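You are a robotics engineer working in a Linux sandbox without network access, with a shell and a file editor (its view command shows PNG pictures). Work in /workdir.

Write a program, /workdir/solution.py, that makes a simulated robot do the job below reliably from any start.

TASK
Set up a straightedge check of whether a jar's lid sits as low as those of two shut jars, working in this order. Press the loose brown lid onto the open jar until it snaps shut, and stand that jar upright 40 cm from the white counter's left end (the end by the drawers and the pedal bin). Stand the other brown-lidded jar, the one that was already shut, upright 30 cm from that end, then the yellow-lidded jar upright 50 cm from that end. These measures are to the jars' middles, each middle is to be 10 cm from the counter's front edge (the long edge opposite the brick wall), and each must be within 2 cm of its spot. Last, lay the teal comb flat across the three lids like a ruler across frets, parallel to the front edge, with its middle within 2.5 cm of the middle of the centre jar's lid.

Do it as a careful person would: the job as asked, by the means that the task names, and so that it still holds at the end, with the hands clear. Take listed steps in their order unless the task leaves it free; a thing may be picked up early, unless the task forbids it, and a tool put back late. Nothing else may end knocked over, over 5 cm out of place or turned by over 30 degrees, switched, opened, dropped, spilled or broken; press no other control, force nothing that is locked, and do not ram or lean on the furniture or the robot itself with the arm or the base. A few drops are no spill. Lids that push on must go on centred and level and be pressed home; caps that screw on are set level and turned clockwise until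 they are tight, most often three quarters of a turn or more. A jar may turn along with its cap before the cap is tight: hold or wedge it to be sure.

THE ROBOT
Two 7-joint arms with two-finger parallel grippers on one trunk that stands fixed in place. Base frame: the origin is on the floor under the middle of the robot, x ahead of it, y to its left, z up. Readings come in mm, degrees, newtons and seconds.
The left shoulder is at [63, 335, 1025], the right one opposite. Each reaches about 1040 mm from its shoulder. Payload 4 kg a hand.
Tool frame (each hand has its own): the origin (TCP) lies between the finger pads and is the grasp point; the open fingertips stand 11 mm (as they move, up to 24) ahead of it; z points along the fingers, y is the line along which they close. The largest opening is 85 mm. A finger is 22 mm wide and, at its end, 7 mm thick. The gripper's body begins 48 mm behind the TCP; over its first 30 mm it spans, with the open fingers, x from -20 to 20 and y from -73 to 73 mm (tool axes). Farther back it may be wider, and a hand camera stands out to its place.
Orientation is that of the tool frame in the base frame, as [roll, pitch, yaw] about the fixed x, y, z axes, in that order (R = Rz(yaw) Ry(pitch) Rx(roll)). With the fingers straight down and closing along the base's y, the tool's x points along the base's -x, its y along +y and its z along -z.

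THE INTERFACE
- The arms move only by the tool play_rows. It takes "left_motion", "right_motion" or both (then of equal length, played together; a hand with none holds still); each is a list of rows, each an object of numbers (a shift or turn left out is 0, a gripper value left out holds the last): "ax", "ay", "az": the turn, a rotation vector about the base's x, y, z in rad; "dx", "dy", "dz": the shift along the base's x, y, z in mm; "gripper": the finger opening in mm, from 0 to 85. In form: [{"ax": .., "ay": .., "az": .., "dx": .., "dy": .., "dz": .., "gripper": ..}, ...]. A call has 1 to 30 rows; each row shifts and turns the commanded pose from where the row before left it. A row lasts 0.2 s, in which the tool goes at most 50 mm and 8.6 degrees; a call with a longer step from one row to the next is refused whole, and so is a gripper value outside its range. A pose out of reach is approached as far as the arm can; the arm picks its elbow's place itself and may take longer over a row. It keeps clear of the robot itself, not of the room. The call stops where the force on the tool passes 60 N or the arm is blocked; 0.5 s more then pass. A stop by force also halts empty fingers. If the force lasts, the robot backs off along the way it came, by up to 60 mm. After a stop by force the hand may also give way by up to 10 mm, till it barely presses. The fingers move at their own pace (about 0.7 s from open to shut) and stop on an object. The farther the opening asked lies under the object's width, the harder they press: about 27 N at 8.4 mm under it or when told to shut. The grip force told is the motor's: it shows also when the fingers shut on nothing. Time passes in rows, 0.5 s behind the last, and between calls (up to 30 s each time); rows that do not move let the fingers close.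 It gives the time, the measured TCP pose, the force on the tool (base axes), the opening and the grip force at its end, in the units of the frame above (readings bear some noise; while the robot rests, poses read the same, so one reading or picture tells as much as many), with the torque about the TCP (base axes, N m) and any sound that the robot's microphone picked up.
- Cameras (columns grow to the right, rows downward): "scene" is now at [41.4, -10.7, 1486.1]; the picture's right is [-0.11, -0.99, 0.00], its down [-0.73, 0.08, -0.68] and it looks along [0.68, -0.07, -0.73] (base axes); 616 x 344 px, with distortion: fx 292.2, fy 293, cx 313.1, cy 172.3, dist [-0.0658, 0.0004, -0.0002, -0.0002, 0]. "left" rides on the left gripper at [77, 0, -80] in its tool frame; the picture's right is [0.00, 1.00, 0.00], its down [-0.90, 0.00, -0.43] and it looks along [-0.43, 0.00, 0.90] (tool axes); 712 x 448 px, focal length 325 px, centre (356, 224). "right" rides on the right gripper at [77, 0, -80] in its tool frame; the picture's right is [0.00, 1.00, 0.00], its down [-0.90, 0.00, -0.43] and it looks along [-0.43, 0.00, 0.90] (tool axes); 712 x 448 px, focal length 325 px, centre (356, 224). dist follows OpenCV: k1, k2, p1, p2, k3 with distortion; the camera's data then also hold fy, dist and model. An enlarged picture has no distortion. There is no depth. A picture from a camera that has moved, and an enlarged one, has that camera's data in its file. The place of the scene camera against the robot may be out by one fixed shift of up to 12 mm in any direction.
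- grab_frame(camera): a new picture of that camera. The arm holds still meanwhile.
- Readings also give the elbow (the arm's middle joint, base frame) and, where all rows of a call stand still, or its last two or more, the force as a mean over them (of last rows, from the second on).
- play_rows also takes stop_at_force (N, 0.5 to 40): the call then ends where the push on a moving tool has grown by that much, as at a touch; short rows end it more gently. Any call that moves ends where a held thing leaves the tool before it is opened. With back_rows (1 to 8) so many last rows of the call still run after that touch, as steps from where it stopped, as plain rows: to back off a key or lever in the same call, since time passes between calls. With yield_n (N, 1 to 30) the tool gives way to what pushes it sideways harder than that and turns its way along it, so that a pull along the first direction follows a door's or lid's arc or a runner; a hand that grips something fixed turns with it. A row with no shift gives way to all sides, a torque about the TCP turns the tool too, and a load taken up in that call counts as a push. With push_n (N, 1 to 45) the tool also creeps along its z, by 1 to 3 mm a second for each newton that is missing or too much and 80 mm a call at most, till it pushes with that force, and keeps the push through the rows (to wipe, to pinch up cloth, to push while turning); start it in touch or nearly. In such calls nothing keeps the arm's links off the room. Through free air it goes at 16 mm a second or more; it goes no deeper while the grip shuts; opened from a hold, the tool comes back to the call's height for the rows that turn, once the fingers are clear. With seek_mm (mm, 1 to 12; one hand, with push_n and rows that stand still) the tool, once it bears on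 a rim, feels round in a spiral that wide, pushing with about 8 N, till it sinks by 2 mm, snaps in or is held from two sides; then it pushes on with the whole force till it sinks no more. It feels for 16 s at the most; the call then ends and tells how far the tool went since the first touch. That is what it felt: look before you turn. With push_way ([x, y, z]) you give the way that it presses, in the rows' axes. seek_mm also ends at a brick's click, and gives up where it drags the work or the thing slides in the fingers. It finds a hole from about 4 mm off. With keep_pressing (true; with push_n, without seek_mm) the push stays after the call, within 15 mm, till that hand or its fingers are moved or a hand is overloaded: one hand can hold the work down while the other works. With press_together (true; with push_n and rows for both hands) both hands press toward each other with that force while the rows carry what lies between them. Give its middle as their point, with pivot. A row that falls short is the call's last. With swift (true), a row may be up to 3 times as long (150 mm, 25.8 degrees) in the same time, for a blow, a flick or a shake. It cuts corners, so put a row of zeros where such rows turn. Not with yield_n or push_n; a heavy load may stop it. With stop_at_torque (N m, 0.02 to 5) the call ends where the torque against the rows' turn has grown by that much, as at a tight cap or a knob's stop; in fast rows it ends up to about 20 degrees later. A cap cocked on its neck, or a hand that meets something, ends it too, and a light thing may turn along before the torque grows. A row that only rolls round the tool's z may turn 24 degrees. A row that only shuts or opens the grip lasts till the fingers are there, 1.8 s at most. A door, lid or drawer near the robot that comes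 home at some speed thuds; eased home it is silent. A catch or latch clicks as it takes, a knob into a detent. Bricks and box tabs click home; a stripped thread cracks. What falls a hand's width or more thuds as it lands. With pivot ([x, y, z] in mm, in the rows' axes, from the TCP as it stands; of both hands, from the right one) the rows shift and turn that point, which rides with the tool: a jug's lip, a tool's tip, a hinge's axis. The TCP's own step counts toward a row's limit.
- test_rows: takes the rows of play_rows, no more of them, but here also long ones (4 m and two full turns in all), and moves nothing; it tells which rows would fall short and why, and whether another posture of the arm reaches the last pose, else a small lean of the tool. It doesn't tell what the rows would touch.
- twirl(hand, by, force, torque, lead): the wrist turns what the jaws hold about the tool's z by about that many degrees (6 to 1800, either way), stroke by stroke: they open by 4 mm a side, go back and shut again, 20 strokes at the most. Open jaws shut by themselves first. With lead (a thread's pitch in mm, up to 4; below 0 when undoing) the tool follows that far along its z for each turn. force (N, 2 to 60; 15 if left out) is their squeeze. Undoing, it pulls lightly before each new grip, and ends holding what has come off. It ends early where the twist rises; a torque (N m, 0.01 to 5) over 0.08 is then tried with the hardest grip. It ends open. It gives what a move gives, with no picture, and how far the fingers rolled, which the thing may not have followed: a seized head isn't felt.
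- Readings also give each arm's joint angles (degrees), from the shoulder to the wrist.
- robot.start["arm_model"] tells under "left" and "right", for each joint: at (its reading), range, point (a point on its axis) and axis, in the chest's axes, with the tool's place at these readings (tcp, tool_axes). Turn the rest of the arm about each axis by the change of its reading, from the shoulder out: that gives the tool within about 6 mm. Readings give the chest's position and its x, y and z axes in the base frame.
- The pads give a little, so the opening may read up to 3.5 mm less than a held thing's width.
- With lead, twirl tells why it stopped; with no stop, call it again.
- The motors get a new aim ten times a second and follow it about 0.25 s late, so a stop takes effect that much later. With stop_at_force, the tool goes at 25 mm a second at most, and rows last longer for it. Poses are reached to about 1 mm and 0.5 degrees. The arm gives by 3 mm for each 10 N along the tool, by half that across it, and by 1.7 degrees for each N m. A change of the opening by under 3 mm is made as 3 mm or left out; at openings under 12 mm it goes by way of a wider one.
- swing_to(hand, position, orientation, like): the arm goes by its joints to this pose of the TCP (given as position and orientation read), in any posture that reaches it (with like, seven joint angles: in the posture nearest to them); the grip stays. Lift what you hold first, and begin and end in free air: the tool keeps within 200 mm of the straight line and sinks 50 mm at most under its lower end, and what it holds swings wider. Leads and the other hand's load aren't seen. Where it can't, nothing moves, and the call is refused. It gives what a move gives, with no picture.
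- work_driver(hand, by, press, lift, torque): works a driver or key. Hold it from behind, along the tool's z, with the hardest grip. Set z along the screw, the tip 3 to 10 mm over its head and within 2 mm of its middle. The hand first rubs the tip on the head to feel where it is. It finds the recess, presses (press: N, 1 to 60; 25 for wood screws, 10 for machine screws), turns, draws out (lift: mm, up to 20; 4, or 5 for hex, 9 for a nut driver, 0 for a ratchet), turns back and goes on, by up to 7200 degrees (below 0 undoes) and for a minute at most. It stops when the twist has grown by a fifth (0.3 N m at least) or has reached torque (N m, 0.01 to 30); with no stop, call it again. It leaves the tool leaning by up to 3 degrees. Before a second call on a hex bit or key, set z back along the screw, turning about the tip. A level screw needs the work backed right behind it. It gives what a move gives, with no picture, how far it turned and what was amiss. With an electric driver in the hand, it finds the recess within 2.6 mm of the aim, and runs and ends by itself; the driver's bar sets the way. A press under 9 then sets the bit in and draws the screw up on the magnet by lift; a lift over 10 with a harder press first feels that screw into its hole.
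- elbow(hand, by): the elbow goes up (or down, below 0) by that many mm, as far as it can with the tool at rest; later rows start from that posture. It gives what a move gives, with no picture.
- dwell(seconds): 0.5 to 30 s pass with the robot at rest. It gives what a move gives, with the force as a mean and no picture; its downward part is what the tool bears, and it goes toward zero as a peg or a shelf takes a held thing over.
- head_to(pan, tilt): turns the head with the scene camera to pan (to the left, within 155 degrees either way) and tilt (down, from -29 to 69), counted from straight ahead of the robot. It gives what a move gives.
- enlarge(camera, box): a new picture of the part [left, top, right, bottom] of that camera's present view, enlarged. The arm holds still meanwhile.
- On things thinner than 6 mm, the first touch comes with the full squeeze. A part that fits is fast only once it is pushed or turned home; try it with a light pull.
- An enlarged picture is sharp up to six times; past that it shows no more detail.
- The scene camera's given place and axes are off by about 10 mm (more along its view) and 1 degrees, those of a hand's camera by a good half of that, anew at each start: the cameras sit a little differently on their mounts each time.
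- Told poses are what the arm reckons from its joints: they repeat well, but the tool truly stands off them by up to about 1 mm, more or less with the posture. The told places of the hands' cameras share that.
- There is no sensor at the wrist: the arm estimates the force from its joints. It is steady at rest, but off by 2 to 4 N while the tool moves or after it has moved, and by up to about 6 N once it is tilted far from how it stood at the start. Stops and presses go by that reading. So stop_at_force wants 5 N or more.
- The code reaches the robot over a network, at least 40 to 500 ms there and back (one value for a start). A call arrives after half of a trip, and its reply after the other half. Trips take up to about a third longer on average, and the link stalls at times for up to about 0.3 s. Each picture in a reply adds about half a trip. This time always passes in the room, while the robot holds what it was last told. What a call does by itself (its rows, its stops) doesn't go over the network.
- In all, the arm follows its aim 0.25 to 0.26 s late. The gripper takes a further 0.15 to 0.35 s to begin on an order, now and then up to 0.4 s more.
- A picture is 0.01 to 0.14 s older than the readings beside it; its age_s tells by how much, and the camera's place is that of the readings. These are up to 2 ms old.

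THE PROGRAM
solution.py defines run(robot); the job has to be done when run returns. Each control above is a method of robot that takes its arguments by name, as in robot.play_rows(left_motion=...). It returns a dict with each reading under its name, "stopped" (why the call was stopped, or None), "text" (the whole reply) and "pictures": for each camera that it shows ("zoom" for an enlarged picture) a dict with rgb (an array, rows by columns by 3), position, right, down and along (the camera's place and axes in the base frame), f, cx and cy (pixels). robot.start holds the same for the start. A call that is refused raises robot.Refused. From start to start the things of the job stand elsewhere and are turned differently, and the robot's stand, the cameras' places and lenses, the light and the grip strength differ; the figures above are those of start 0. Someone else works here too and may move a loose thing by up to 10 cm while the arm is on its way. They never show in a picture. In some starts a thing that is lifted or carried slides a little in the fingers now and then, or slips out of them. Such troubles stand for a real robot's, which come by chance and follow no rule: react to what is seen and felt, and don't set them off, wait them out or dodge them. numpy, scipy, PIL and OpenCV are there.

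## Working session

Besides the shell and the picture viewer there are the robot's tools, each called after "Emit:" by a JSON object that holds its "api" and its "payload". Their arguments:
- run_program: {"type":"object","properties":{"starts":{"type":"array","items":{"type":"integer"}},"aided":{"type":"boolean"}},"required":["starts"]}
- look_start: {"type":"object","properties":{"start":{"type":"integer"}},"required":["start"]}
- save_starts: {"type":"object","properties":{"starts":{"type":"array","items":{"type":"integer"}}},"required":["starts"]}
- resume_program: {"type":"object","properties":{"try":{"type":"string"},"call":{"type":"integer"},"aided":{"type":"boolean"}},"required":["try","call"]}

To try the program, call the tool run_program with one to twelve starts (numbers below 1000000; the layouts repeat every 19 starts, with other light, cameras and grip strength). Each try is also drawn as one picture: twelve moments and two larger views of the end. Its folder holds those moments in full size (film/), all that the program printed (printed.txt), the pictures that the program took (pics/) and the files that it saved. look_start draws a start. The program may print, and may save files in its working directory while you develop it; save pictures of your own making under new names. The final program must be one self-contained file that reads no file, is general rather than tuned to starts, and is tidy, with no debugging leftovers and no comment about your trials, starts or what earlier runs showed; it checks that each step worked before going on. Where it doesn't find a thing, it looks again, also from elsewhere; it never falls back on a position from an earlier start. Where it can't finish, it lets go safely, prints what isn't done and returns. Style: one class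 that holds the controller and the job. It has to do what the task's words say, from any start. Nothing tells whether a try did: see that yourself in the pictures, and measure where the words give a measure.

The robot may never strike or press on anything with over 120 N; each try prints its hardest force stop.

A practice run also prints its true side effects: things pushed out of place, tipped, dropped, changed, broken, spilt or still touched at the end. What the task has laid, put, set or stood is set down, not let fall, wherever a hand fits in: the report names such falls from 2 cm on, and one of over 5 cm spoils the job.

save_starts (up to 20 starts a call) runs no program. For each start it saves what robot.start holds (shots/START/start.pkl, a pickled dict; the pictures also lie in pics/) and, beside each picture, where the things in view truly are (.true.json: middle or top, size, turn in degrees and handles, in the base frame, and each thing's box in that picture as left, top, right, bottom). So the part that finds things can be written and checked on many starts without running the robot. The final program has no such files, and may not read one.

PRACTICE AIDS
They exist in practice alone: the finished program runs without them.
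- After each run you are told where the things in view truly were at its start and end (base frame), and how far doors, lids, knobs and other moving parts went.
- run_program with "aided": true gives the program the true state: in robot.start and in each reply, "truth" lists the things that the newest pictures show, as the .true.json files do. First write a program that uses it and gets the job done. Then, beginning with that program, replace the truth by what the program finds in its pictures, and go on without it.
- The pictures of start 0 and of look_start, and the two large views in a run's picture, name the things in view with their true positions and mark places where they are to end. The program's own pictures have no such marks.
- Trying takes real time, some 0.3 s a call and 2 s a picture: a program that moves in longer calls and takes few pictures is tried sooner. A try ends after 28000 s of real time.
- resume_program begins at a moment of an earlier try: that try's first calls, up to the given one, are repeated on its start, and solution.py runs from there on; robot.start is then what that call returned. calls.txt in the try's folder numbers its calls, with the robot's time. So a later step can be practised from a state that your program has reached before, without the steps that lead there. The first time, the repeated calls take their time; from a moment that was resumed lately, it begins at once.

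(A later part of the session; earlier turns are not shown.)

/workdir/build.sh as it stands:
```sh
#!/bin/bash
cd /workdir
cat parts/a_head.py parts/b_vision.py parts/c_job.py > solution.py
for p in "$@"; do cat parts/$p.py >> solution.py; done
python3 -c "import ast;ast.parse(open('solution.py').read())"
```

```bash
cd /workdir && sed -n 180,400p parts/c_job.py
```

```text
            self.press()
        self.rise()

    def lay_lid_back(self, plan):
        place = plan.source if plan.source[2] < self.counter + 2 * LID_HEIGHT else self.free_place("lid")
        if self.raise_held(plan.route[0][2]):
            self.move(self.placing_pose(at_height(place, plan.route[0][2]), plan.pick[3]), speed=120)
        self.set_down()

    # ------------------------------------------------------------ taking, carrying and setting down

    def take(self, name, goal):
        """Grips a thing, wherever it now is, and lifts it a little. Gives the plan for carrying it, or None."""
        thing = self.things[name]
        for attempt in range(5):
            if name in SPOTS and self.blocker(name, goal):
                return None
            plan = self.plan(name, goal)
            if plan is None:
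                self.drag_free(name)
                continue
            self.hand, planned = plan.hand, self.layout()
            self.travel(at_height(plan.pick, self.safe_height()), opening=self.opening_for(thing))
            if attempt < 3 and not self.can_follow(name, plan):
                self.misses[self.hand] += 1
                self.park()
                continue
            view = self.picture(self.hand)
            if name not in self.update(view) and not self.resight(view, thing, 12):
                self.find(name)
            elif np.linalg.norm(self.layout() - planned, axis=1).max() < 10:
                if self.lower_around(name, plan) and self.grip(name):
                    self.move(shifted(self.aim[self.hand], LIFT * UP), speed=50)
                    if self.check_held() is not None:
                        self.misses = dict.fromkeys(SHOULDER, 0)
                        return plan
                self.misses[self.hand] += 1
                self.release()
                self.find(name)
        return None

    def can_follow(self, name, plan):
        """Whether the arm, from its present posture, gets through a plan without a joint coming to its end."""
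        stations = zip([*plan.route, plan.goal], [*plan.headings, plan.heading])
        poses = [self.aim[self.hand], plan.pick,
                 *(self.grip_pose(name, point, UP, heading, plan.lean, plan.along) for point, heading in stations)]
        rows = [row for leg in zip(poses, poses[1:]) for row in rows_along(np.linspace(*leg, 4))]
        return "at its end" not in self.robot.test_rows(**{self.hand + "_motion": rows})["text"]

    def layout(self):
        """A row of numbers for each thing, which changes by 10 where it shifts 10 mm or tilts 10 degrees."""
        return np.array([np.r_[thing.top, np.degrees(thing.normal)] for thing in self.things.values()])

    def lower_around(self, name, plan):
        """Brings the open fingers down round a thing and checks that it is still between them."""
        thing, flat = self.things[name], name in THICKNESS
        heading = plan.pick[3] + (wrap(thing.yaw - plan.pick[3], 180) if name == "comb" else 0)
        pose = self.grip_pose(name, thing.top, thing.normal, heading, plan.lean, plan.along)
        growth = (tip_depth(self.width(thing)) - tip_depth(self.opening_for(thing))) * -axes_of(pose)[2, 2]
        on_counter = flat and thing.top[2] < self.counter + THICKNESS[name] + 2
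        self.move(at_height(pose, self.safe_height()))
        touched = self.move(shifted(pose, (-2 if flat and not on_counter else 0) * UP), speed=25, guard=6)
        if touched or on_counter and self.move(shifted(pose, (-growth - 11) * UP), speed=10, guard=6):
            felt = shifted(self.aim[self.hand], (growth + (0.7 if name == "lid" else -0.9)) * UP)
            if felt[2] - pose[2] > (4 if flat else 0):
                self.mark_obstacle(felt, self.opening_for(thing))
                return False
            self.move(felt, speed=30)
        return slant(thing.normal) > 6 or self.resight(self.picture(self.hand), thing, 5.5)

    def grip(self, name):
        """Shuts the fingers on a thing, which centres it between them."""
        thing = self.things[name]
        self.play([{"gripper": self.width(thing) - 12}])
        self.held = thing
        self.note_hold()
        thing.hold[0, 1] = 0
        self.follow_hand()
        return self.holding()

    def holding(self):
        return (self.held is not None and self.reading[self.hand + "_grasp_force"] > 5
                and abs(self.reading[self.hand + "_grip_width"] - self.width(self.held)) < 6)

    def note_hold(self):
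        """Records how the held thing sits in the hand."""
        pose = self.measured(self.hand)
        direction = tipping(self.held.normal) @ way(self.held.yaw)
        self.held.hold = np.array([self.held.top - pose[:3], self.held.normal, direction]) @ axes_of(pose)

    def follow_hand(self):
        pose = self.measured(self.hand)
        offset, self.held.normal, direction = self.held.hold @ axes_of(pose).T
        self.held.top, self.held.yaw = pose[:3] + offset, np.degrees(np.arctan2(direction[1], direction[0]))

    def check_held(self):
        """Measures anew how the thing sits in the hand. Gives the view, or None if the thing is lost."""
        if not self.holding():
            return None
        thing, view = self.held, self.picture(self.hand)
        for found in self.sightings(view, thing.kind, thing.top, 50, thing.normal):
            if found.exact and np.linalg.norm(found.top - thing.top) < 30:
                thing.top, thing.yaw = view.origin + self.depth_scale * (found.top - view.origin), found.yaw
                if np.linalg.norm(found.normal - thing.normal) > 0.04:
                    thing.normal = found.normal
                self.note_hold()
                break
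        return view

    def placing_pose(self, top, heading):
        """The pose that has the held thing level at this point: near this heading, the comb along the edge."""
        pose = self.measured(self.hand)
        offset, normal, direction = self.held.hold
        axes = axes_of(pose)
        axes = tipping(axes @ normal).T @ axes
        turn = heading - pose_of(pose[:3], axes, pose[3])[3]
        if self.held.kind == "comb":
            direction = axes @ direction
            turn += wrap(self.yaw - turn - np.degrees(np.arctan2(direction[1], direction[0])), 180)
        axes = Rotation.from_euler("z", turn, degrees=True).as_matrix() @ axes
        return pose_of(top - axes @ offset, axes, heading)

    def raise_held(self, z):
        """Brings the held thing's top up to this height. False if the thing is lost."""
        if self.holding():
            self.move(shifted(self.aim[self.hand], max(z - self.held.top[2], 0) * UP), speed=80)
        return self.holding()

    def carry(self, plan):
        """Carries the held thing along its route, checking the hold on the way. False if it is lost."""
        if not self.raise_held(plan.route[0][2]):
            return False
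        for point, heading in zip(plan.route[1:], plan.headings[1:]):
            if self.move(self.placing_pose(point, heading), speed=110):
                return False
            if self.check_held() is None or self.held.top[2] < point[2] - 10:
                return False
        self.move(self.placing_pose(plan.route[-1], plan.heading), speed=50)
        if self.holding():
            self.move(self.placing_pose(plan.goal + 9 * UP, plan.heading), speed=25, guard=6)
        return self.holding()

    def set_down(self):
        """Lowers the held thing till it bears, and lets go."""
        if self.holding():
            pose = self.aim[self.hand]
            near = max(pose[2] - 30, self.counter + 5)
            if not self.move(at_height(pose, near), speed=10, guard=6):
                self.move(at_height(pose, self.counter + 5), speed=25, guard=6)
        else:
            print("The hold was lost.")
        thing, self.held = self.held, None
        self.play([{"gripper": self.opening_for(thing)}])

    def release(self):
        """Ends any hold safely and raises the hand clear of the things."""
        if self.held is not None:
            self.set_down()
        self.rise()

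    def drag_free(self, name):
        """Slides a flat thing that the fingers don't fit round into the open, by a press on its top."""
        thing = self.things[name]
        if name not in THICKNESS:
            raise RuntimeError(f"no hand can get round the {name}")
        others = [t for other, t in self.things.items() if other != name]
        outline = footprint(thing) * [1, 1, 0] + self.counter * UP

        def freedom(shift):
            gaps = [min(gap_to(t, outline + part * shift).min() for t in others) for part in (0, 0.2, 0.6, 1)]
            blocked = min(gaps) < min(gaps[0], 2) - 0.5 or self.edge_gap(outline + shift).min() < 10
            return min(gaps[-1], 60) + min(self.room_at(outline + shift).min(), 25) - 0.2 * apart(shift, UP) - (
                1000 * blocked)

        shift = max((length * way(a) for length in (30, 50, 70) for a in range(0, 360, 15)), key=freedom)
        self.hand, pose = self.poke_pose(thing, thing.top + 8 * unit(shift), shift)
        self.travel(at_height(pose, self.safe_height()), opening=0)
        if self.move(shifted(pose, -6 * UP), speed=20, guard=6):
            pressing = shifted(self.aim[self.hand], -2.5 * UP)
            self.move(pressing, speed=20)
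            self.move(shifted(pressing, shift), speed=30)
        self.rise()
        self.find(name)

    # ------------------------------------------------------------ planning

    @staticmethod
    def width(thing):
        return COMB_WIDTH if thing.kind == "comb" else 2 * LID_RADIUS

    def opening_for(self, thing):
        return min(self.width(thing) + 13, WIDE_OPEN)

    def safe_height(self):
        return self.counter + SHUT_HEIGHT + 52

    def grip_pose(self, name, top, normal, heading, lean, along=0):
        """The pose that grips a jar by its lid, or a flat thing with the fingertips at its underside."""
        axes = tipping(normal) @ axes_of((0, 0, 0, heading, lean, 0))
        if name not in THICKNESS:
            return pose_of(top - 3 * normal, axes, heading)
        bearing_length = min(2 * PAD_HALF_WIDTH, THICKNESS[name] / max(np.tan(np.radians(lean)), 1e-3))
        low_corner = (top - THICKNESS[name] * normal
                      + (along - bearing_length / 2) * tipping(normal) @ way(heading))
        return pose_of(low_corner - axes @ [-PAD_HALF_WIDTH, 0, tip_depth(self.width(self.things[name]))],
                       axes, heading)

    def pose_cost(self, hand, pose, opening, others):
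        """How awkward a pose is; infinite if it is out of reach or the hand would hit something."""
        span = max(stretch(hand, pose), stretch(hand, at_height(pose, self.safe_height())))
        if span > ARM_SPAN or pose[4] < -20:
            return np.inf
        points = pose[:3] + hand_points(opening) @ axes_of(pose).T
        gap = min((gap_to(thing, points).min() for thing in others), default=np.inf)
        low = points[points[:, 2] < self.counter + 22]
        room = self.room_at(low).min() if len(low) else np.inf
        return (np.inf if gap < 1 else 3 * max(0, 14 - gap) + 3 * max(0, 10 - room) + 0.2 * max(0, span - 690)
                + 0.04 * abs(pose[3] - bearing(hand, pose)) + 0.35 * abs(pose[4]) + 0.7 * abs(pose[5]))

    def placing_cost(self, hand, name, goal, heading, lean):
        """How awkward it is to set a thing down like this. The lid is to stay over the counter on its way."""
```

```bash
cd /workdir && for d in runs/02[2-9]_* runs/030_*; do if grep -q "plan comb" $d/printed.txt; then echo "$d $(grep -A14 'plan comb' $d/printed.txt | grep -E 'plan comb' | head -1 | cut -c1-40) :: $(grep -E 'w=(39|40)\.[0-9] g=[2-9][0-9]' $d/printed.txt | head -1 | cut -c1-90) lost=$(grep -c 'left the tool' $d/printed.txt)"; fi; done
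```

```text
runs/023_start131   plan comb ('left', 4, -45, -45, 0, [[5 ::    t=241.8 l [548.7, 23.0, 923.1, -44.7, 4.1, 0.0] Fz=1.6 w=39.9 g=38.1     lost=0
runs/025_start131   plan comb ('left', 0, -45, -45, 0, [[5 ::    t=286.3 l [547.0, 24.1, 922.9, -44.6, -0.2, 0.0] Fz=1.6 w=39.9 g=37.6     lost=0
runs/025_start15   plan comb ('left', 12, -45, -45, 0, [[ ::    t=193.8 l [557.7, 47.2, 922.9, -45.0, 48.1, -0.2] Fz=4.9 w=40.0 g=26.8     lost=0
runs/025_start17   plan comb ('left', 8, -45, -45, 0, [[5 ::    t=233.8 l [544.4, 27.9, 924.1, -44.5, 8.1, 0.1] Fz=2.5 w=40.0 g=44.8     lost=1
runs/025_start18   plan comb ('left', 0, -45, -45, 0, [[5 ::    t=269.7 l [561.5, 17.7, 922.5, -44.9, 0.1, -0.2] Fz=2.9 w=40.0 g=35.4     lost=0
runs/025_start35   plan comb ('left', 0, -45, -45, 0, [[6 ::    t=236.0 l [599.1, 49.9, 922.8, -44.8, 0.2, 0.3] Fz=2.1 w=40.0 g=44.0     lost=0
runs/025_start5   plan comb ('left', 0, -45, -45, 0, [[6 ::    t=253.7 l [616.6, 53.2, 922.6, -44.6, -0.1, -0.2] Fz=3.8 w=40.0 g=33.7     lost=0
runs/026_start131   plan comb ('left', 0, -45, -45, 0, [[5 ::    t=316.1 l [545.7, 24.0, 922.5, -45.2, 0.1, 0.0] Fz=2.3 w=39.9 g=38.1     lost=0
runs/030_start131   plan comb ('left', 8, -45, -45, 0, [[5 ::    t=219.6 l [546.0, 25.2, 923.9, -45.1, 8.2, 0.0] Fz=1.2 w=39.9 g=37.8     lost=0
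runs/030_start146   plan comb ('left', 16, -45, -45, 0, [[ ::    t=209.4 l [705.8, 29.6, 925.5, -44.6, 16.2, 0.1] Fz=2.8 w=40.0 g=20.5     lost=0
runs/030_start149   plan comb ('left', 0, -45, -45, 0, [[6 ::    t=204.7 l [602.0, 47.5, 923.0, -44.7, -0.1, 0.2] Fz=1.6 w=40.0 g=44.0     lost=1
runs/030_start157   plan comb ('left', 0, -45, -45, 0, [[6 ::    t=182.1 l [615.6, 52.0, 923.3, -44.8, -0.0, 0.1] Fz=3.4 w=40.0 g=26.1     lost=2
```

```bash
cd /workdir && for d in runs/0*; do n=$(grep -c "hold was lost" $d/printed.txt 2>/dev/null); if [ "$n" != "0" ]; then echo "$d $n $(grep -B30 'hold was lost' $d/printed.txt | grep -E '^(Shutting|Standing|Laying|Setting)' | tail -1)"; fi; done; grep -c "" runs/030_start157/calls.txt; sed -n 140,160p runs/030_start157/calls.txt | cut -c1-260
```

```text
runs/020_start116 1 Shutting the open jar.
runs/022_start131 125 Laying the comb.
runs/022_start132 1 Standing the brown jar.
runs/025_start17 1 Standing the brown jar.
runs/025_start18 1 Standing the yellow jar.
runs/028_start147 1 Standing the brown jar.
runs/029_start159 1 Laying the comb.
runs/030_start149 1 Laying the comb.
runs/030_start157 2 Laying the comb.
179
140 188.7 s grab_frame
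141 190.8 s play_rows
142 190.9 s test_rows
143 190.9 s grab_frame
144 192.0 s play_rows
145 196.0 s play_rows
146 197.4 s play_rows
147 198.2 s play_rows
148 198.2 s grab_frame
149 199.5 s play_rows
150 200.5 s play_rows
151 200.6 s grab_frame
152 202.0 s play_rows
153 204.0 s play_rows
154 205.4 s play_rows
155 206.2 s play_rows
156 207.5 s play_rows
157 207.6 s grab_frame
158 209.6 s play_rows
159 209.7 s test_rows
160 209.8 s grab_frame
```

```bash
cd /workdir && ./build.sh && awk 'length>120' solution.py; md5sum solution.py; cp solution.py tmp/final_v5.py; mkdir -p tmp/parts_v5 && cp parts/*.py tmp/parts_v5/; wc -l solution.py; tail -5 solution.py
```

```text
d88460c799aa720086f7d45e9d1ced79  solution.py
1339 solution.py
        self.travel(PARKED[self.hand])


def run(robot):
    StraightedgeCheck(robot).run()
```

Emit:
{"api": "run_program", "payload": {"starts": [161,162,163,164,165,166,167,168,169,170,171,172]}}

```text
start 161: the program ran to its end; ended at 229 s after 182 calls; force stops 0; side effects: none; picture: runs/031_start161/film.png
truly, at the start (base frame, mm): body butter jar middle [474.0, 49.0, 925.0], turned -45.0 degrees; counter front strip top [629.0, -92.0, 900.0], turned -45.0 degrees; body butter jar middle [700.0, -262.0, 925.0], turned -45.0 degrees; clay mask jar middle [785.0, -163.0, 925.0], turned -45.0 degrees; comb middle [663.0, 13.0, 902.0], turned -45.0 degrees; lid middle [403.0, 120.0, 905.0], turned -45.0 degrees; kitchen scale tare button middle [561.0, 208.0, 919.0], slid to -0.0 (shut 0.0, open 2.0); kitchen scale middle [583.0, 308.0, 909.0], turned -45.0 degrees; hand mirror middle [707.0, 205.0, 906.0], turned 48.0 degrees; top drawer middle [675.0, 116.0, 750.0], slid to -0.0 (shut 0.0, open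 485.0); lid middle [700.0, -262.0, 948.0], turned -45.0 degrees
truly, at the end (base frame, mm): body butter jar middle [601.0, -106.0, 925.0], turned -43.0 degrees; body butter jar middle [530.0, -37.0, 925.0], turned -45.0 degrees; clay mask jar middle [672.0, -177.0, 925.0], turned -40.0 degrees; comb middle [602.0, -107.0, 955.0], turned -46.0 degrees; lid middle [601.0, -106.0, 948.0], turned -40.0 degrees; kitchen scale middle [583.0, 308.0, 909.0], turned -45.0 degrees; spray bottle trigger middle [709.0, 505.0, 1125.0], turned to -0.0 degrees (shut 0.0, open 20.0); kitchen scale tare button middle [561.0, 208.0, 919.0], slid to -0.0 (shut 0.0, open 2.0)
truly, parts that move: kitchen scale tare button slides from 0 (shut) to 2 (open) mm: -0 at the start, -0 to -0 on the way, -0 at the end; top drawer slides from 0 (shut) to 485 (open) mm: -0 at the start, -0 to -0 on the way, -0 at the end; spray bottle trigger turns from 0 (shut) to 20 (open) degrees: -0 at the start, -0 to -0 on the way, -0 at the end; outlet switch turns from -12 (shut) to 12 (open) degrees: -12 at the start, -12 to -12 on the way, -12 at the end; second drawer slides from 0 (shut) to 485 (open) mm: 0 at the start, 0 to 0 on the way, 0 at the end
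Shutting the open jar.
Standing the centre jar.
Standing the brown jar.
Standing the yellow jar.
The hold was lost.
Standing the yellow jar.
Laying the comb.
The hold was lost.
Laying the comb.
Done: the lid is shut, the three jars stand in their row and the comb lies across them.

start 162: the program ran to its end; ended at 220 s after 149 calls; force stops 0; side effects: none; picture: runs/031_start162/film.png
truly, at the start (base frame, mm): body butter jar middle [465.0, 46.0, 925.0], turned -40.0 degrees; counter front strip top [629.0, -92.0, 900.0], turned -45.0 degrees; body butter jar middle [700.0, -261.0, 925.0], turned -45.0 degrees; clay mask jar middle [785.0, -162.0, 925.0], turned -45.0 degrees; comb middle [672.0, -7.0, 902.0], turned -45.0 degrees; lid middle [403.0, 120.0, 905.0], turned -45.0 degrees; kitchen scale tare button middle [561.0, 208.0, 919.0], slid to -0.0 (shut 0.0, open 2.0); kitchen scale middle [583.0, 308.0, 909.0], turned -45.0 degrees
truly, at the end (base frame, mm): body butter jar middle [600.0, -107.0, 925.0], turned -41.0 degrees; body butter jar middle [529.0, -37.0, 925.0], turned -45.0 degrees; clay mask jar middle [670.0, -178.0, 925.0], turned -45.0 degrees; comb middle [602.0, -107.0, 955.0], turned -45.0 degrees; lid middle [600.0, -107.0, 948.0], turned -44.0 degrees; kitchen scale middle [583.0, 308.0, 909.0], turned -45.0 degrees; spray bottle trigger middle [709.0, 506.0, 1125.0], turned to -0.0 degrees (shut 0.0, open 20.0); kitchen scale tare button middle [561.0, 208.0, 919.0], slid to -0.0 (shut 0.0, open 2.0)
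truly, parts that move: kitchen scale tare button slides from 0 (shut) to 2 (open) mm: -0 at the start, -0 to -0 on the way, -0 at the end; spray bottle trigger turns from 0 (shut) to 20 (open) degrees: -0 at the start, -0 to -0 on the way, -0 at the end; outlet switch turns from -12 (shut) to 12 (open) degrees: -12 at the start, -12 to -12 on the way, -12 at the end; top drawer slides from 0 (shut) to 485 (open) mm: -0 at the start, -0 to -0 on the way, -0 at the end; second drawer slides from 0 (shut) to 485 (open) mm: 0 at the start, 0 to 0 on the way, 0 at the end
Shutting the open jar.
Standing the centre jar.
Standing the brown jar.
Standing the yellow jar.
Laying the comb.
Done: the lid is shut, the three jars stand in their row and the comb lies across them.

start 163: the program ran to its end; ended at 219 s after 148 calls; force stops 0; side effects: none; picture: runs/031_start163/film.png
truly, at the start (base frame, mm): body butter jar middle [422.0, 55.0, 925.0], turned -97.0 degrees; counter front strip top [559.0, -92.0, 900.0], turned -45.0 degrees; body butter jar middle [629.0, -261.0, 925.0], turned -45.0 degrees; clay mask jar middle [714.0, -162.0, 925.0], turned -45.0 degrees; comb middle [620.0, -12.0, 902.0], turned -45.0 degrees; lid middle [332.0, 120.0, 905.0], turned -45.0 degrees; kitchen scale tare button middle [491.0, 208.0, 919.0], slid to -0.0 (shut 0.0, open 2.0); lid middle [629.0, -261.0, 948.0], turned -45.0 degrees; kitchen scale middle [513.0, 308.0, 909.0], turned -45.0 degrees; hand mirror middle [636.0, 205.0, 906.0], turned 48.0 degrees; lid middle [714.0, -162.0, 948.0], turned -45.0 degrees
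truly, at the end (base frame, mm): body butter jar middle [530.0, -107.0, 925.0], turned -96.0 degrees; body butter jar middle [460.0, -36.0, 925.0], turned -45.0 degrees; clay mask jar middle [601.0, -177.0, 925.0], turned -45.0 degrees; comb middle [531.0, -108.0, 955.0], turned -45.0 degrees; lid middle [530.0, -107.0, 948.0], turned -45.0 degrees; spray bottle trigger middle [638.0, 506.0, 1125.0], turned to -0.0 degrees (shut 0.0, open 20.0); kitchen scale middle [513.0, 308.0, 909.0], turned -45.0 degrees; kitchen scale tare button middle [491.0, 208.0, 919.0], slid to -0.0 (shut 0.0, open 2.0); spray bottle middle [668.0, 485.0, 1035.0], turned -35.0 degrees
truly, parts that move: kitchen scale tare button slides from 0 (shut) to 2 (open) mm: -0 at the start, -0 to -0 on the way, -0 at the end; spray bottle trigger turns from 0 (shut) to 20 (open) degrees: -0 at the start, -0 to -0 on the way, -0 at the end; outlet switch turns from -12 (shut) to 12 (open) degrees: -12 at the start, -12 to -12 on the way, -12 at the end
Shutting the open jar.
Standing the centre jar.
Standing the brown jar.
Standing the yellow jar.
Laying the comb.
Done: the lid is shut, the three jars stand in their row and the comb lies across them.

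start 164: the program ran to its end; ended at 227 s after 148 calls; force stops 0; side effects: none; picture: runs/031_start164/film.png
truly, at the start (base frame, mm): body butter jar middle [438.0, 85.0, 925.0], turned -45.0 degrees; counter front strip top [594.0, -56.0, 900.0], turned -45.0 degrees; body butter jar middle [665.0, -226.0, 925.0], turned -45.0 degrees; clay mask jar middle [750.0, -127.0, 925.0], turned -45.0 degrees; comb middle [651.0, 24.0, 902.0], turned -45.0 degrees; lid middle [368.0, 156.0, 905.0], turned -45.0 degrees; kitchen scale tare button middle [526.0, 243.0, 919.0], slid to -0.0 (shut 0.0, open 2.0); kitchen scale middle [548.0, 343.0, 909.0], turned -45.0 degrees; hand mirror middle [672.0, 241.0, 906.0], turned 48.0 degrees; lid middle [665.0, -226.0, 948.0], turned -45.0 degrees; spray bottle trigger middle [673.0, 541.0, 1125.0], turned to -0.0 degrees (shut 0.0, open 20.0)
truly, at the end (base frame, mm): body butter jar middle [567.0, -73.0, 925.0], turned -45.0 degrees; body butter jar middle [496.0, -2.0, 925.0], turned -45.0 degrees; clay mask jar middle [637.0, -142.0, 925.0], turned -45.0 degrees; comb middle [568.0, -74.0, 955.0], turned -45.0 degrees; lid middle [567.0, -73.0, 948.0], turned -40.0 degrees; kitchen scale middle [548.0, 343.0, 909.0], turned -45.0 degrees; kitchen scale tare button middle [526.0, 243.0, 919.0], slid to -0.0 (shut 0.0, open 2.0); spray bottle trigger middle [673.0, 541.0, 1125.0], turned to -0.0 degrees (shut 0.0, open 20.0)
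truly, parts that move: kitchen scale tare button slides from 0 (shut) to 2 (open) mm: -0 at the start, -0 to -0 on the way, -0 at the end; spray bottle trigger turns from 0 (shut) to 20 (open) degrees: -0 at the start, -0 to -0 on the way, -0 at the end; outlet switch turns from -12 (shut) to 12 (open) degrees: -12 at the start, -12 to -12 on the way, -12 at the end; second drawer slides from 0 (shut) to 485 (open) mm: 0 at the start, 0 to 0 on the way, 0 at the end
Shutting the open jar.
Standing the centre jar.
Standing the brown jar.
Standing the yellow jar.
Laying the comb.
Done: the lid is shut, the three jars stand in their row and the comb lies across them.

start 165: the program ran to its end; ended at 218 s after 149 calls; force stops 0; side effects: none; picture: runs/031_start165/film.png
truly, at the start (base frame, mm): body butter jar middle [531.0, 80.0, 925.0], turned 129.0 degrees; counter front strip top [665.0, -56.0, 900.0], turned -45.0 degrees; body butter jar middle [735.0, -226.0, 925.0], turned -45.0 degrees; clay mask jar middle [820.0, -127.0, 925.0], turned -45.0 degrees; comb middle [707.0, 29.0, 902.0], turned -45.0 degrees; lid middle [438.0, 156.0, 905.0], turned -45.0 degrees; kitchen scale tare button middle [597.0, 243.0, 919.0], slid to -0.0 (shut 0.0, open 2.0); kitchen scale middle [619.0, 343.0, 909.0], turned -45.0 degrees; lid middle [735.0, -226.0, 948.0], turned -45.0 degrees; hand mirror middle [743.0, 241.0, 906.0], turned 48.0 degrees; lid middle [820.0, -127.0, 948.0], turned -45.0 degrees
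truly, at the end (base frame, mm): body butter jar middle [636.0, -71.0, 925.0], turned 130.0 degrees; body butter jar middle [564.0, 0.0, 925.0], turned -45.0 degrees; clay mask jar middle [706.0, -141.0, 925.0], turned -45.0 degrees; comb middle [639.0, -70.0, 955.0], turned -45.0 degrees; lid middle [636.0, -71.0, 948.0], turned -45.0 degrees; kitchen scale middle [619.0, 343.0, 909.0], turned -45.0 degrees; kitchen scale tare button middle [597.0, 243.0, 919.0], slid to -0.0 (shut 0.0, open 2.0)
truly, parts that move: kitchen scale tare button slides from 0 (shut) to 2 (open) mm: -0 at the start, -0 to -0 on the way, -0 at the end; outlet switch turns from -12 (shut) to 12 (open) degrees: -12 at the start, -12 to -12 on the way, -12 at the end; top drawer slides from 0 (shut) to 485 (open) mm: -0 at the start, -0 to -0 on the way, -0 at the end; second drawer slides from 0 (shut) to 485 (open) mm: 0 at the start, 0 to 0 on the way, 0 at the end
Shutting the open jar.
Standing the centre jar.
Standing the brown jar.
Standing the yellow jar.
Laying the comb.
Done: the lid is shut, the three jars stand in their row and the comb lies across them.

start 166: the program ran to its end; ended at 212 s after 149 calls; force stops 0; side effects: none; picture: runs/031_start166/film.png
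truly, at the start (base frame, mm): body butter jar middle [438.0, 85.0, 925.0], turned -45.0 degrees; counter front strip top [594.0, -57.0, 900.0], turned -45.0 degrees; body butter jar middle [665.0, -226.0, 925.0], turned -45.0 degrees; clay mask jar middle [750.0, -127.0, 925.0], turned -45.0 degrees; comb middle [643.0, 9.0, 902.0], turned -45.0 degrees; lid middle [368.0, 156.0, 905.0], turned -45.0 degrees; kitchen scale tare button middle [526.0, 243.0, 919.0], slid to -0.0 (shut 0.0, open 2.0); kitchen scale middle [548.0, 343.0, 909.0], turned -45.0 degrees; hand mirror middle [672.0, 241.0, 906.0], turned 48.0 degrees; lid middle [665.0, -226.0, 948.0], turned -45.0 degrees; lid middle [750.0, -127.0, 948.0], turned -45.0 degrees
truly, at the end (base frame, mm): body butter jar middle [565.0, -73.0, 925.0], turned -44.0 degrees; body butter jar middle [496.0, -3.0, 925.0], turned -45.0 degrees; clay mask jar middle [637.0, -142.0, 925.0], turned -45.0 degrees; comb middle [565.0, -74.0, 955.0], turned -45.0 degrees; lid middle [565.0, -73.0, 948.0], turned -44.0 degrees; kitchen scale middle [548.0, 343.0, 909.0], turned -45.0 degrees; kitchen scale tare button middle [526.0, 243.0, 919.0], slid to -0.0 (shut 0.0, open 2.0); spray bottle trigger middle [674.0, 541.0, 1125.0], turned to -0.0 degrees (shut 0.0, open 20.0)
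truly, parts that move: kitchen scale tare button slides from 0 (shut) to 2 (open) mm: -0 at the start, -0 to -0 on the way, -0 at the end; spray bottle trigger turns from 0 (shut) to 20 (open) degrees: -0 at the start, -0 to -0 on the way, -0 at the end; second drawer slides from 0 (shut) to 485 (open) mm: 0 at the start, 0 to 0 on the way, 0 at the end
Shutting the open jar.
Standing the centre jar.
Standing the brown jar.
Standing the yellow jar.
Laying the comb.
Done: the lid is shut, the three jars stand in their row and the comb lies across them.

start 167: the program ran to its end; ended at 212 s after 166 calls; force stops 0; side effects: none; picture: runs/031_start167/film.png
truly, at the start (base frame, mm): body butter jar middle [474.0, 50.0, 925.0], turned -45.0 degrees; counter front strip top [629.0, -92.0, 900.0], turned -45.0 degrees; body butter jar middle [700.0, -261.0, 925.0], turned -45.0 degrees; clay mask jar middle [785.0, -162.0, 925.0], turned -45.0 degrees; comb middle [680.0, -9.0, 902.0], turned -45.0 degrees; lid middle [403.0, 120.0, 905.0], turned -45.0 degrees; kitchen scale tare button middle [561.0, 208.0, 919.0], slid to -0.0 (shut 0.0, open 2.0); kitchen scale middle [583.0, 308.0, 909.0], turned -45.0 degrees; hand mirror middle [707.0, 206.0, 906.0], turned 48.0 degrees; top drawer middle [675.0, 117.0, 750.0], slid to -0.0 (shut 0.0, open 485.0)
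truly, at the end (base frame, mm): body butter jar middle [600.0, -109.0, 925.0], turned -43.0 degrees; body butter jar middle [530.0, -36.0, 925.0], turned -45.0 degrees; clay mask jar middle [677.0, -178.0, 925.0], turned -43.0 degrees; comb middle [600.0, -109.0, 955.0], turned -45.0 degrees; lid middle [600.0, -109.0, 948.0], turned -44.0 degrees; kitchen scale middle [583.0, 308.0, 909.0], turned -45.0 degrees; spray bottle trigger middle [709.0, 506.0, 1125.0], turned to -0.0 degrees (shut 0.0, open 20.0); kitchen scale tare button middle [561.0, 208.0, 919.0], slid to -0.0 (shut 0.0, open 2.0)
truly, parts that move: kitchen scale tare button slides from 0 (shut) to 2 (open) mm: -0 at the start, -0 to -0 on the way, -0 at the end; top drawer slides from 0 (shut) to 485 (open) mm: -0 at the start, -0 to -0 on the way, -0 at the end; spray bottle trigger turns from 0 (shut) to 20 (open) degrees: -0 at the start, -0 to -0 on the way, -0 at the end; second drawer slides from 0 (shut) to 485 (open) mm: 0 at the start, 0 to 0 on the way, 0 at the end
Shutting the open jar.
Standing the centre jar.
Standing the brown jar.
Standing the brown jar.
Standing the yellow jar.
Laying the comb.
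Done: the lid is shut, the three jars stand in their row and the comb lies across them.

start 168: the program ran to its end; ended at 277 s after 148 calls; force stops 0; side effects: none; picture: runs/031_start168/film.png
truly, at the start (base frame, mm): body butter jar middle [424.0, 116.0, 925.0], turned 54.0 degrees; counter front strip top [559.0, -21.0, 900.0], turned -45.0 degrees; body butter jar middle [629.0, -191.0, 925.0], turned -45.0 degrees; clay mask jar middle [714.0, -92.0, 925.0], turned -45.0 degrees; comb middle [601.0, 50.0, 902.0], turned -45.0 degrees; lid middle [332.0, 191.0, 905.0], turned -45.0 degrees; lid middle [629.0, -191.0, 948.0], turned -45.0 degrees; kitchen scale tare button middle [491.0, 279.0, 919.0], slid to -0.0 (shut 0.0, open 2.0); lid middle [714.0, -92.0, 948.0], turned -45.0 degrees; kitchen scale middle [513.0, 379.0, 909.0], turned -45.0 degrees; hand mirror middle [636.0, 276.0, 906.0], turned 48.0 degrees
truly, at the end (base frame, mm): body butter jar middle [530.0, -36.0, 925.0], turned 53.0 degrees; body butter jar middle [459.0, 34.0, 925.0], turned -45.0 degrees; clay mask jar middle [600.0, -107.0, 925.0], turned -45.0 degrees; comb middle [532.0, -36.0, 955.0], turned -45.0 degrees; lid middle [530.0, -36.0, 948.0], turned -45.0 degrees; kitchen scale middle [513.0, 379.0, 909.0], turned -45.0 degrees; kitchen scale tare button middle [491.0, 279.0, 919.0], slid to -0.0 (shut 0.0, open 2.0); spray bottle trigger middle [638.0, 576.0, 1125.0], turned to -0.0 degrees (shut 0.0, open 20.0); spray bottle middle [668.0, 555.0, 1035.0], turned -35.0 degrees
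truly, parts that move: kitchen scale tare button slides from 0 (shut) to 2 (open) mm: -0 at the start, -0 to -0 on the way, -0 at the end; spray bottle trigger turns from 0 (shut) to 20 (open) degrees: -0 at the start, -0 to -0 on the way, -0 at the end; outlet switch turns from -12 (shut) to 12 (open) degrees: -12 at the start, -12 to -12 on the way, -12 at the end; second drawer slides from 0 (shut) to 485 (open) mm: 0 at the start, 0 to 0 on the way, 0 at the end
Shutting the open jar.
Standing the centre jar.
Standing the brown jar.
Standing the yellow jar.
Laying the comb.
Done: the lid is shut, the three jars stand in their row and the comb lies across them.

start 169: the program ran to its end; ended at 215 s after 149 calls; force stops 0; side effects: none; picture: runs/031_start169/film.png
truly, at the start (base frame, mm): body butter jar middle [368.0, 85.0, 925.0], turned -45.0 degrees; counter front strip top [523.0, -56.0, 900.0], turned -45.0 degrees; body butter jar middle [594.0, -226.0, 925.0], turned -45.0 degrees; clay mask jar middle [679.0, -127.0, 925.0], turned -45.0 degrees; comb middle [547.0, 24.0, 902.0], turned -45.0 degrees; lid middle [297.0, 156.0, 905.0], turned -45.0 degrees; lid middle [594.0, -226.0, 948.0], turned -45.0 degrees; kitchen scale tare button middle [455.0, 243.0, 919.0], slid to -0.0 (shut 0.0, open 2.0); lid middle [679.0, -127.0, 948.0], turned -45.0 degrees; kitchen scale middle [477.0, 343.0, 909.0], turned -45.0 degrees; hand mirror middle [601.0, 241.0, 906.0], turned 48.0 degrees
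truly, at the end (base frame, mm): body butter jar middle [495.0, -72.0, 925.0], turned -45.0 degrees; body butter jar middle [425.0, -1.0, 925.0], turned -45.0 degrees; clay mask jar middle [565.0, -143.0, 925.0], turned -45.0 degrees; comb middle [495.0, -69.0, 955.0], turned -45.0 degrees; lid middle [495.0, -72.0, 948.0], turned -45.0 degrees; kitchen scale middle [477.0, 343.0, 909.0], turned -45.0 degrees; spray bottle trigger middle [603.0, 541.0, 1125.0], turned to -0.0 degrees (shut 0.0, open 20.0); kitchen scale tare button middle [455.0, 243.0, 919.0], slid to -0.0 (shut 0.0, open 2.0); spray bottle middle [633.0, 520.0, 1035.0], turned -35.0 degrees
truly, parts that move: kitchen scale tare button slides from 0 (shut) to 2 (open) mm: -0 at the start, -0 to -0 on the way, -0 at the end; spray bottle trigger turns from 0 (shut) to 20 (open) degrees: -0 at the start, -0 to -0 on the way, -0 at the end; outlet switch turns from -12 (shut) to 12 (open) degrees: -12 at the start, -12 to -12 on the way, -12 at the end
Shutting the open jar.
Standing the centre jar.
Standing the brown jar.
Standing the yellow jar.
Laying the comb.
Done: the lid is shut, the three jars stand in their row and the comb lies across them.

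start 170: the program ran to its end; ended at 216 s after 149 calls; force stops 0; side effects: none; picture: runs/031_start170/film.png
truly, at the start (base frame, mm): body butter jar middle [368.0, 85.0, 925.0], turned -45.0 degrees; counter front strip top [523.0, -57.0, 900.0], turned -45.0 degrees; body butter jar middle [594.0, -226.0, 925.0], turned -45.0 degrees; clay mask jar middle [679.0, -127.0, 925.0], turned -45.0 degrees; comb middle [563.0, 17.0, 902.0], turned -45.0 degrees; lid middle [297.0, 156.0, 905.0], turned -45.0 degrees; kitchen scale tare button middle [455.0, 243.0, 919.0], slid to -0.0 (shut 0.0, open 2.0); lid middle [594.0, -226.0, 948.0], turned -45.0 degrees; kitchen scale middle [477.0, 343.0, 909.0], turned -45.0 degrees; hand mirror middle [601.0, 241.0, 906.0], turned 48.0 degrees; lid middle [679.0, -127.0, 948.0], turned -45.0 degrees; spray bottle middle [633.0, 520.0, 1035.0], turned -35.0 degrees
truly, at the end (base frame, mm): body butter jar middle [495.0, -73.0, 925.0], turned -45.0 degrees; body butter jar middle [425.0, -1.0, 925.0], turned -45.0 degrees; clay mask jar middle [566.0, -143.0, 925.0], turned -45.0 degrees; comb middle [497.0, -72.0, 955.0], turned -45.0 degrees; lid middle [495.0, -73.0, 948.0], turned -45.0 degrees; kitchen scale middle [477.0, 343.0, 909.0], turned -45.0 degrees; spray bottle trigger middle [603.0, 541.0, 1125.0], turned to -0.0 degrees (shut 0.0, open 20.0); kitchen scale tare button middle [455.0, 243.0, 919.0], slid to -0.0 (shut 0.0, open 2.0); spray bottle middle [633.0, 520.0, 1035.0], turned -35.0 degrees
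truly, parts that move: kitchen scale tare button slides from 0 (shut) to 2 (open) mm: -0 at the start, -0 to -0 on the way, -0 at the end; spray bottle trigger turns from 0 (shut) to 20 (open) degrees: -0 at the start, -0 to -0 on the way, -0 at the end; outlet switch turns from -12 (shut) to 12 (open) degrees: -12 at the start, -12 to -12 on the way, -12 at the end
Shutting the open jar.
Standing the centre jar.
Standing the brown jar.
Standing the yellow jar.
Laying the comb.
Done: the lid is shut, the three jars stand in their row and the comb lies across them.

start 171: the program ran to its end; ended at 260 s after 193 calls; force stops 0; side effects: none; picture: runs/031_start171/film.png
truly, at the start (base frame, mm): body butter jar middle [446.0, 96.0, 925.0], turned 80.0 degrees; counter front strip top [594.0, -56.0, 900.0], turned -45.0 degrees; body butter jar middle [665.0, -226.0, 925.0], turned -45.0 degrees; clay mask jar middle [750.0, -127.0, 925.0], turned -45.0 degrees; comb middle [636.0, 29.0, 902.0], turned -45.0 degrees; lid middle [368.0, 156.0, 905.0], turned -45.0 degrees; kitchen scale tare button middle [526.0, 243.0, 919.0], slid to -0.0 (shut 0.0, open 2.0); kitchen scale middle [548.0, 343.0, 909.0], turned -45.0 degrees; lid middle [665.0, -226.0, 948.0], turned -45.0 degrees; hand mirror middle [672.0, 241.0, 906.0], turned 48.0 degrees; lid middle [750.0, -127.0, 948.0], turned -45.0 degrees; spray bottle trigger middle [673.0, 541.0, 1125.0], turned to -0.0 degrees (shut 0.0, open 20.0)
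truly, at the end (base frame, mm): body butter jar middle [564.0, -69.0, 925.0], turned 80.0 degrees; body butter jar middle [494.0, -1.0, 925.0], turned -50.0 degrees; clay mask jar middle [636.0, -141.0, 925.0], turned -35.0 degrees; comb middle [566.0, -69.0, 955.0], turned -45.0 degrees; lid middle [564.0, -69.0, 948.0], turned -42.0 degrees; kitchen scale middle [548.0, 343.0, 909.0], turned -45.0 degrees; kitchen scale tare button middle [526.0, 243.0, 919.0], slid to -0.0 (shut 0.0, open 2.0); spray bottle trigger middle [673.0, 541.0, 1125.0], turned to -0.0 degrees (shut 0.0, open 20.0)
truly, parts that move: kitchen scale tare button slides from 0 (shut) to 2 (open) mm: -0 at the start, -0 to -0 on the way, -0 at the end; spray bottle trigger turns from 0 (shut) to 20 (open) degrees: -0 at the start, -0 to -0 on the way, -0 at the end; outlet switch turns from -12 (shut) to 12 (open) degrees: -12 at the start, -12 to -12 on the way, -12 at the end; second drawer slides from 0 (shut) to 485 (open) mm: 0 at the start, 0 to 0 on the way, 0 at the end
Shutting the open jar.
The hold was lost.
Standing the centre jar.
Standing the brown jar.
The hold was lost.
Standing the brown jar.
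Standing the yellow jar.
The hold was lost.
Standing the yellow jar.
Laying the comb.
Done: the lid is shut, the three jars stand in their row and the comb lies across them.

start 172: the program ran to its end; ended at 212 s after 149 calls; force stops 0; side effects: none; picture: runs/031_start172/film.png
truly, at the start (base frame, mm): body butter jar middle [438.0, 85.0, 925.0], turned -45.0 degrees; counter front strip top [594.0, -56.0, 900.0], turned -45.0 degrees; body butter jar middle [665.0, -226.0, 925.0], turned -45.0 degrees; clay mask jar middle [750.0, -127.0, 925.0], turned -45.0 degrees; comb middle [642.0, 12.0, 902.0], turned -45.0 degrees; lid middle [368.0, 156.0, 905.0], turned -45.0 degrees; kitchen scale tare button middle [526.0, 243.0, 919.0], slid to -0.0 (shut 0.0, open 2.0); kitchen scale middle [548.0, 343.0, 909.0], turned -45.0 degrees; lid middle [665.0, -226.0, 948.0], turned -45.0 degrees
truly, at the end (base frame, mm): body butter jar middle [564.0, -72.0, 925.0], turned -45.0 degrees; body butter jar middle [492.0, 0.0, 925.0], turned -45.0 degrees; clay mask jar middle [635.0, -140.0, 925.0], turned -45.0 degrees; comb middle [564.0, -74.0, 955.0], turned -45.0 degrees; lid middle [564.0, -72.0, 948.0], turned -45.0 degrees; kitchen scale middle [548.0, 343.0, 909.0], turned -45.0 degrees; kitchen scale tare button middle [526.0, 243.0, 919.0], slid to -0.0 (shut 0.0, open 2.0); spray bottle trigger middle [673.0, 541.0, 1125.0], turned to -0.0 degrees (shut 0.0, open 20.0)
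truly, parts that move: kitchen scale tare button slides from 0 (shut) to 2 (open) mm: -0 at the start, -0 to -0 on the way, -0 at the end; spray bottle trigger turns from 0 (shut) to 20 (open) degrees: -0 at the start, -0 to -0 on the way, -0 at the end; outlet switch turns from -12 (shut) to 12 (open) degrees: -12 at the start, -12 to -12 on the way, -12 at the end; second drawer slides from 0 (shut) to 485 (open) mm: 0 at the start, 0 to 0 on the way, 0 at the end
Shutting the open jar.
Standing the centre jar.
Standing the brown jar.
Standing the yellow jar.
Laying the comb.
Done: the lid is shut, the three jars stand in their row and the comb lies across them.
```

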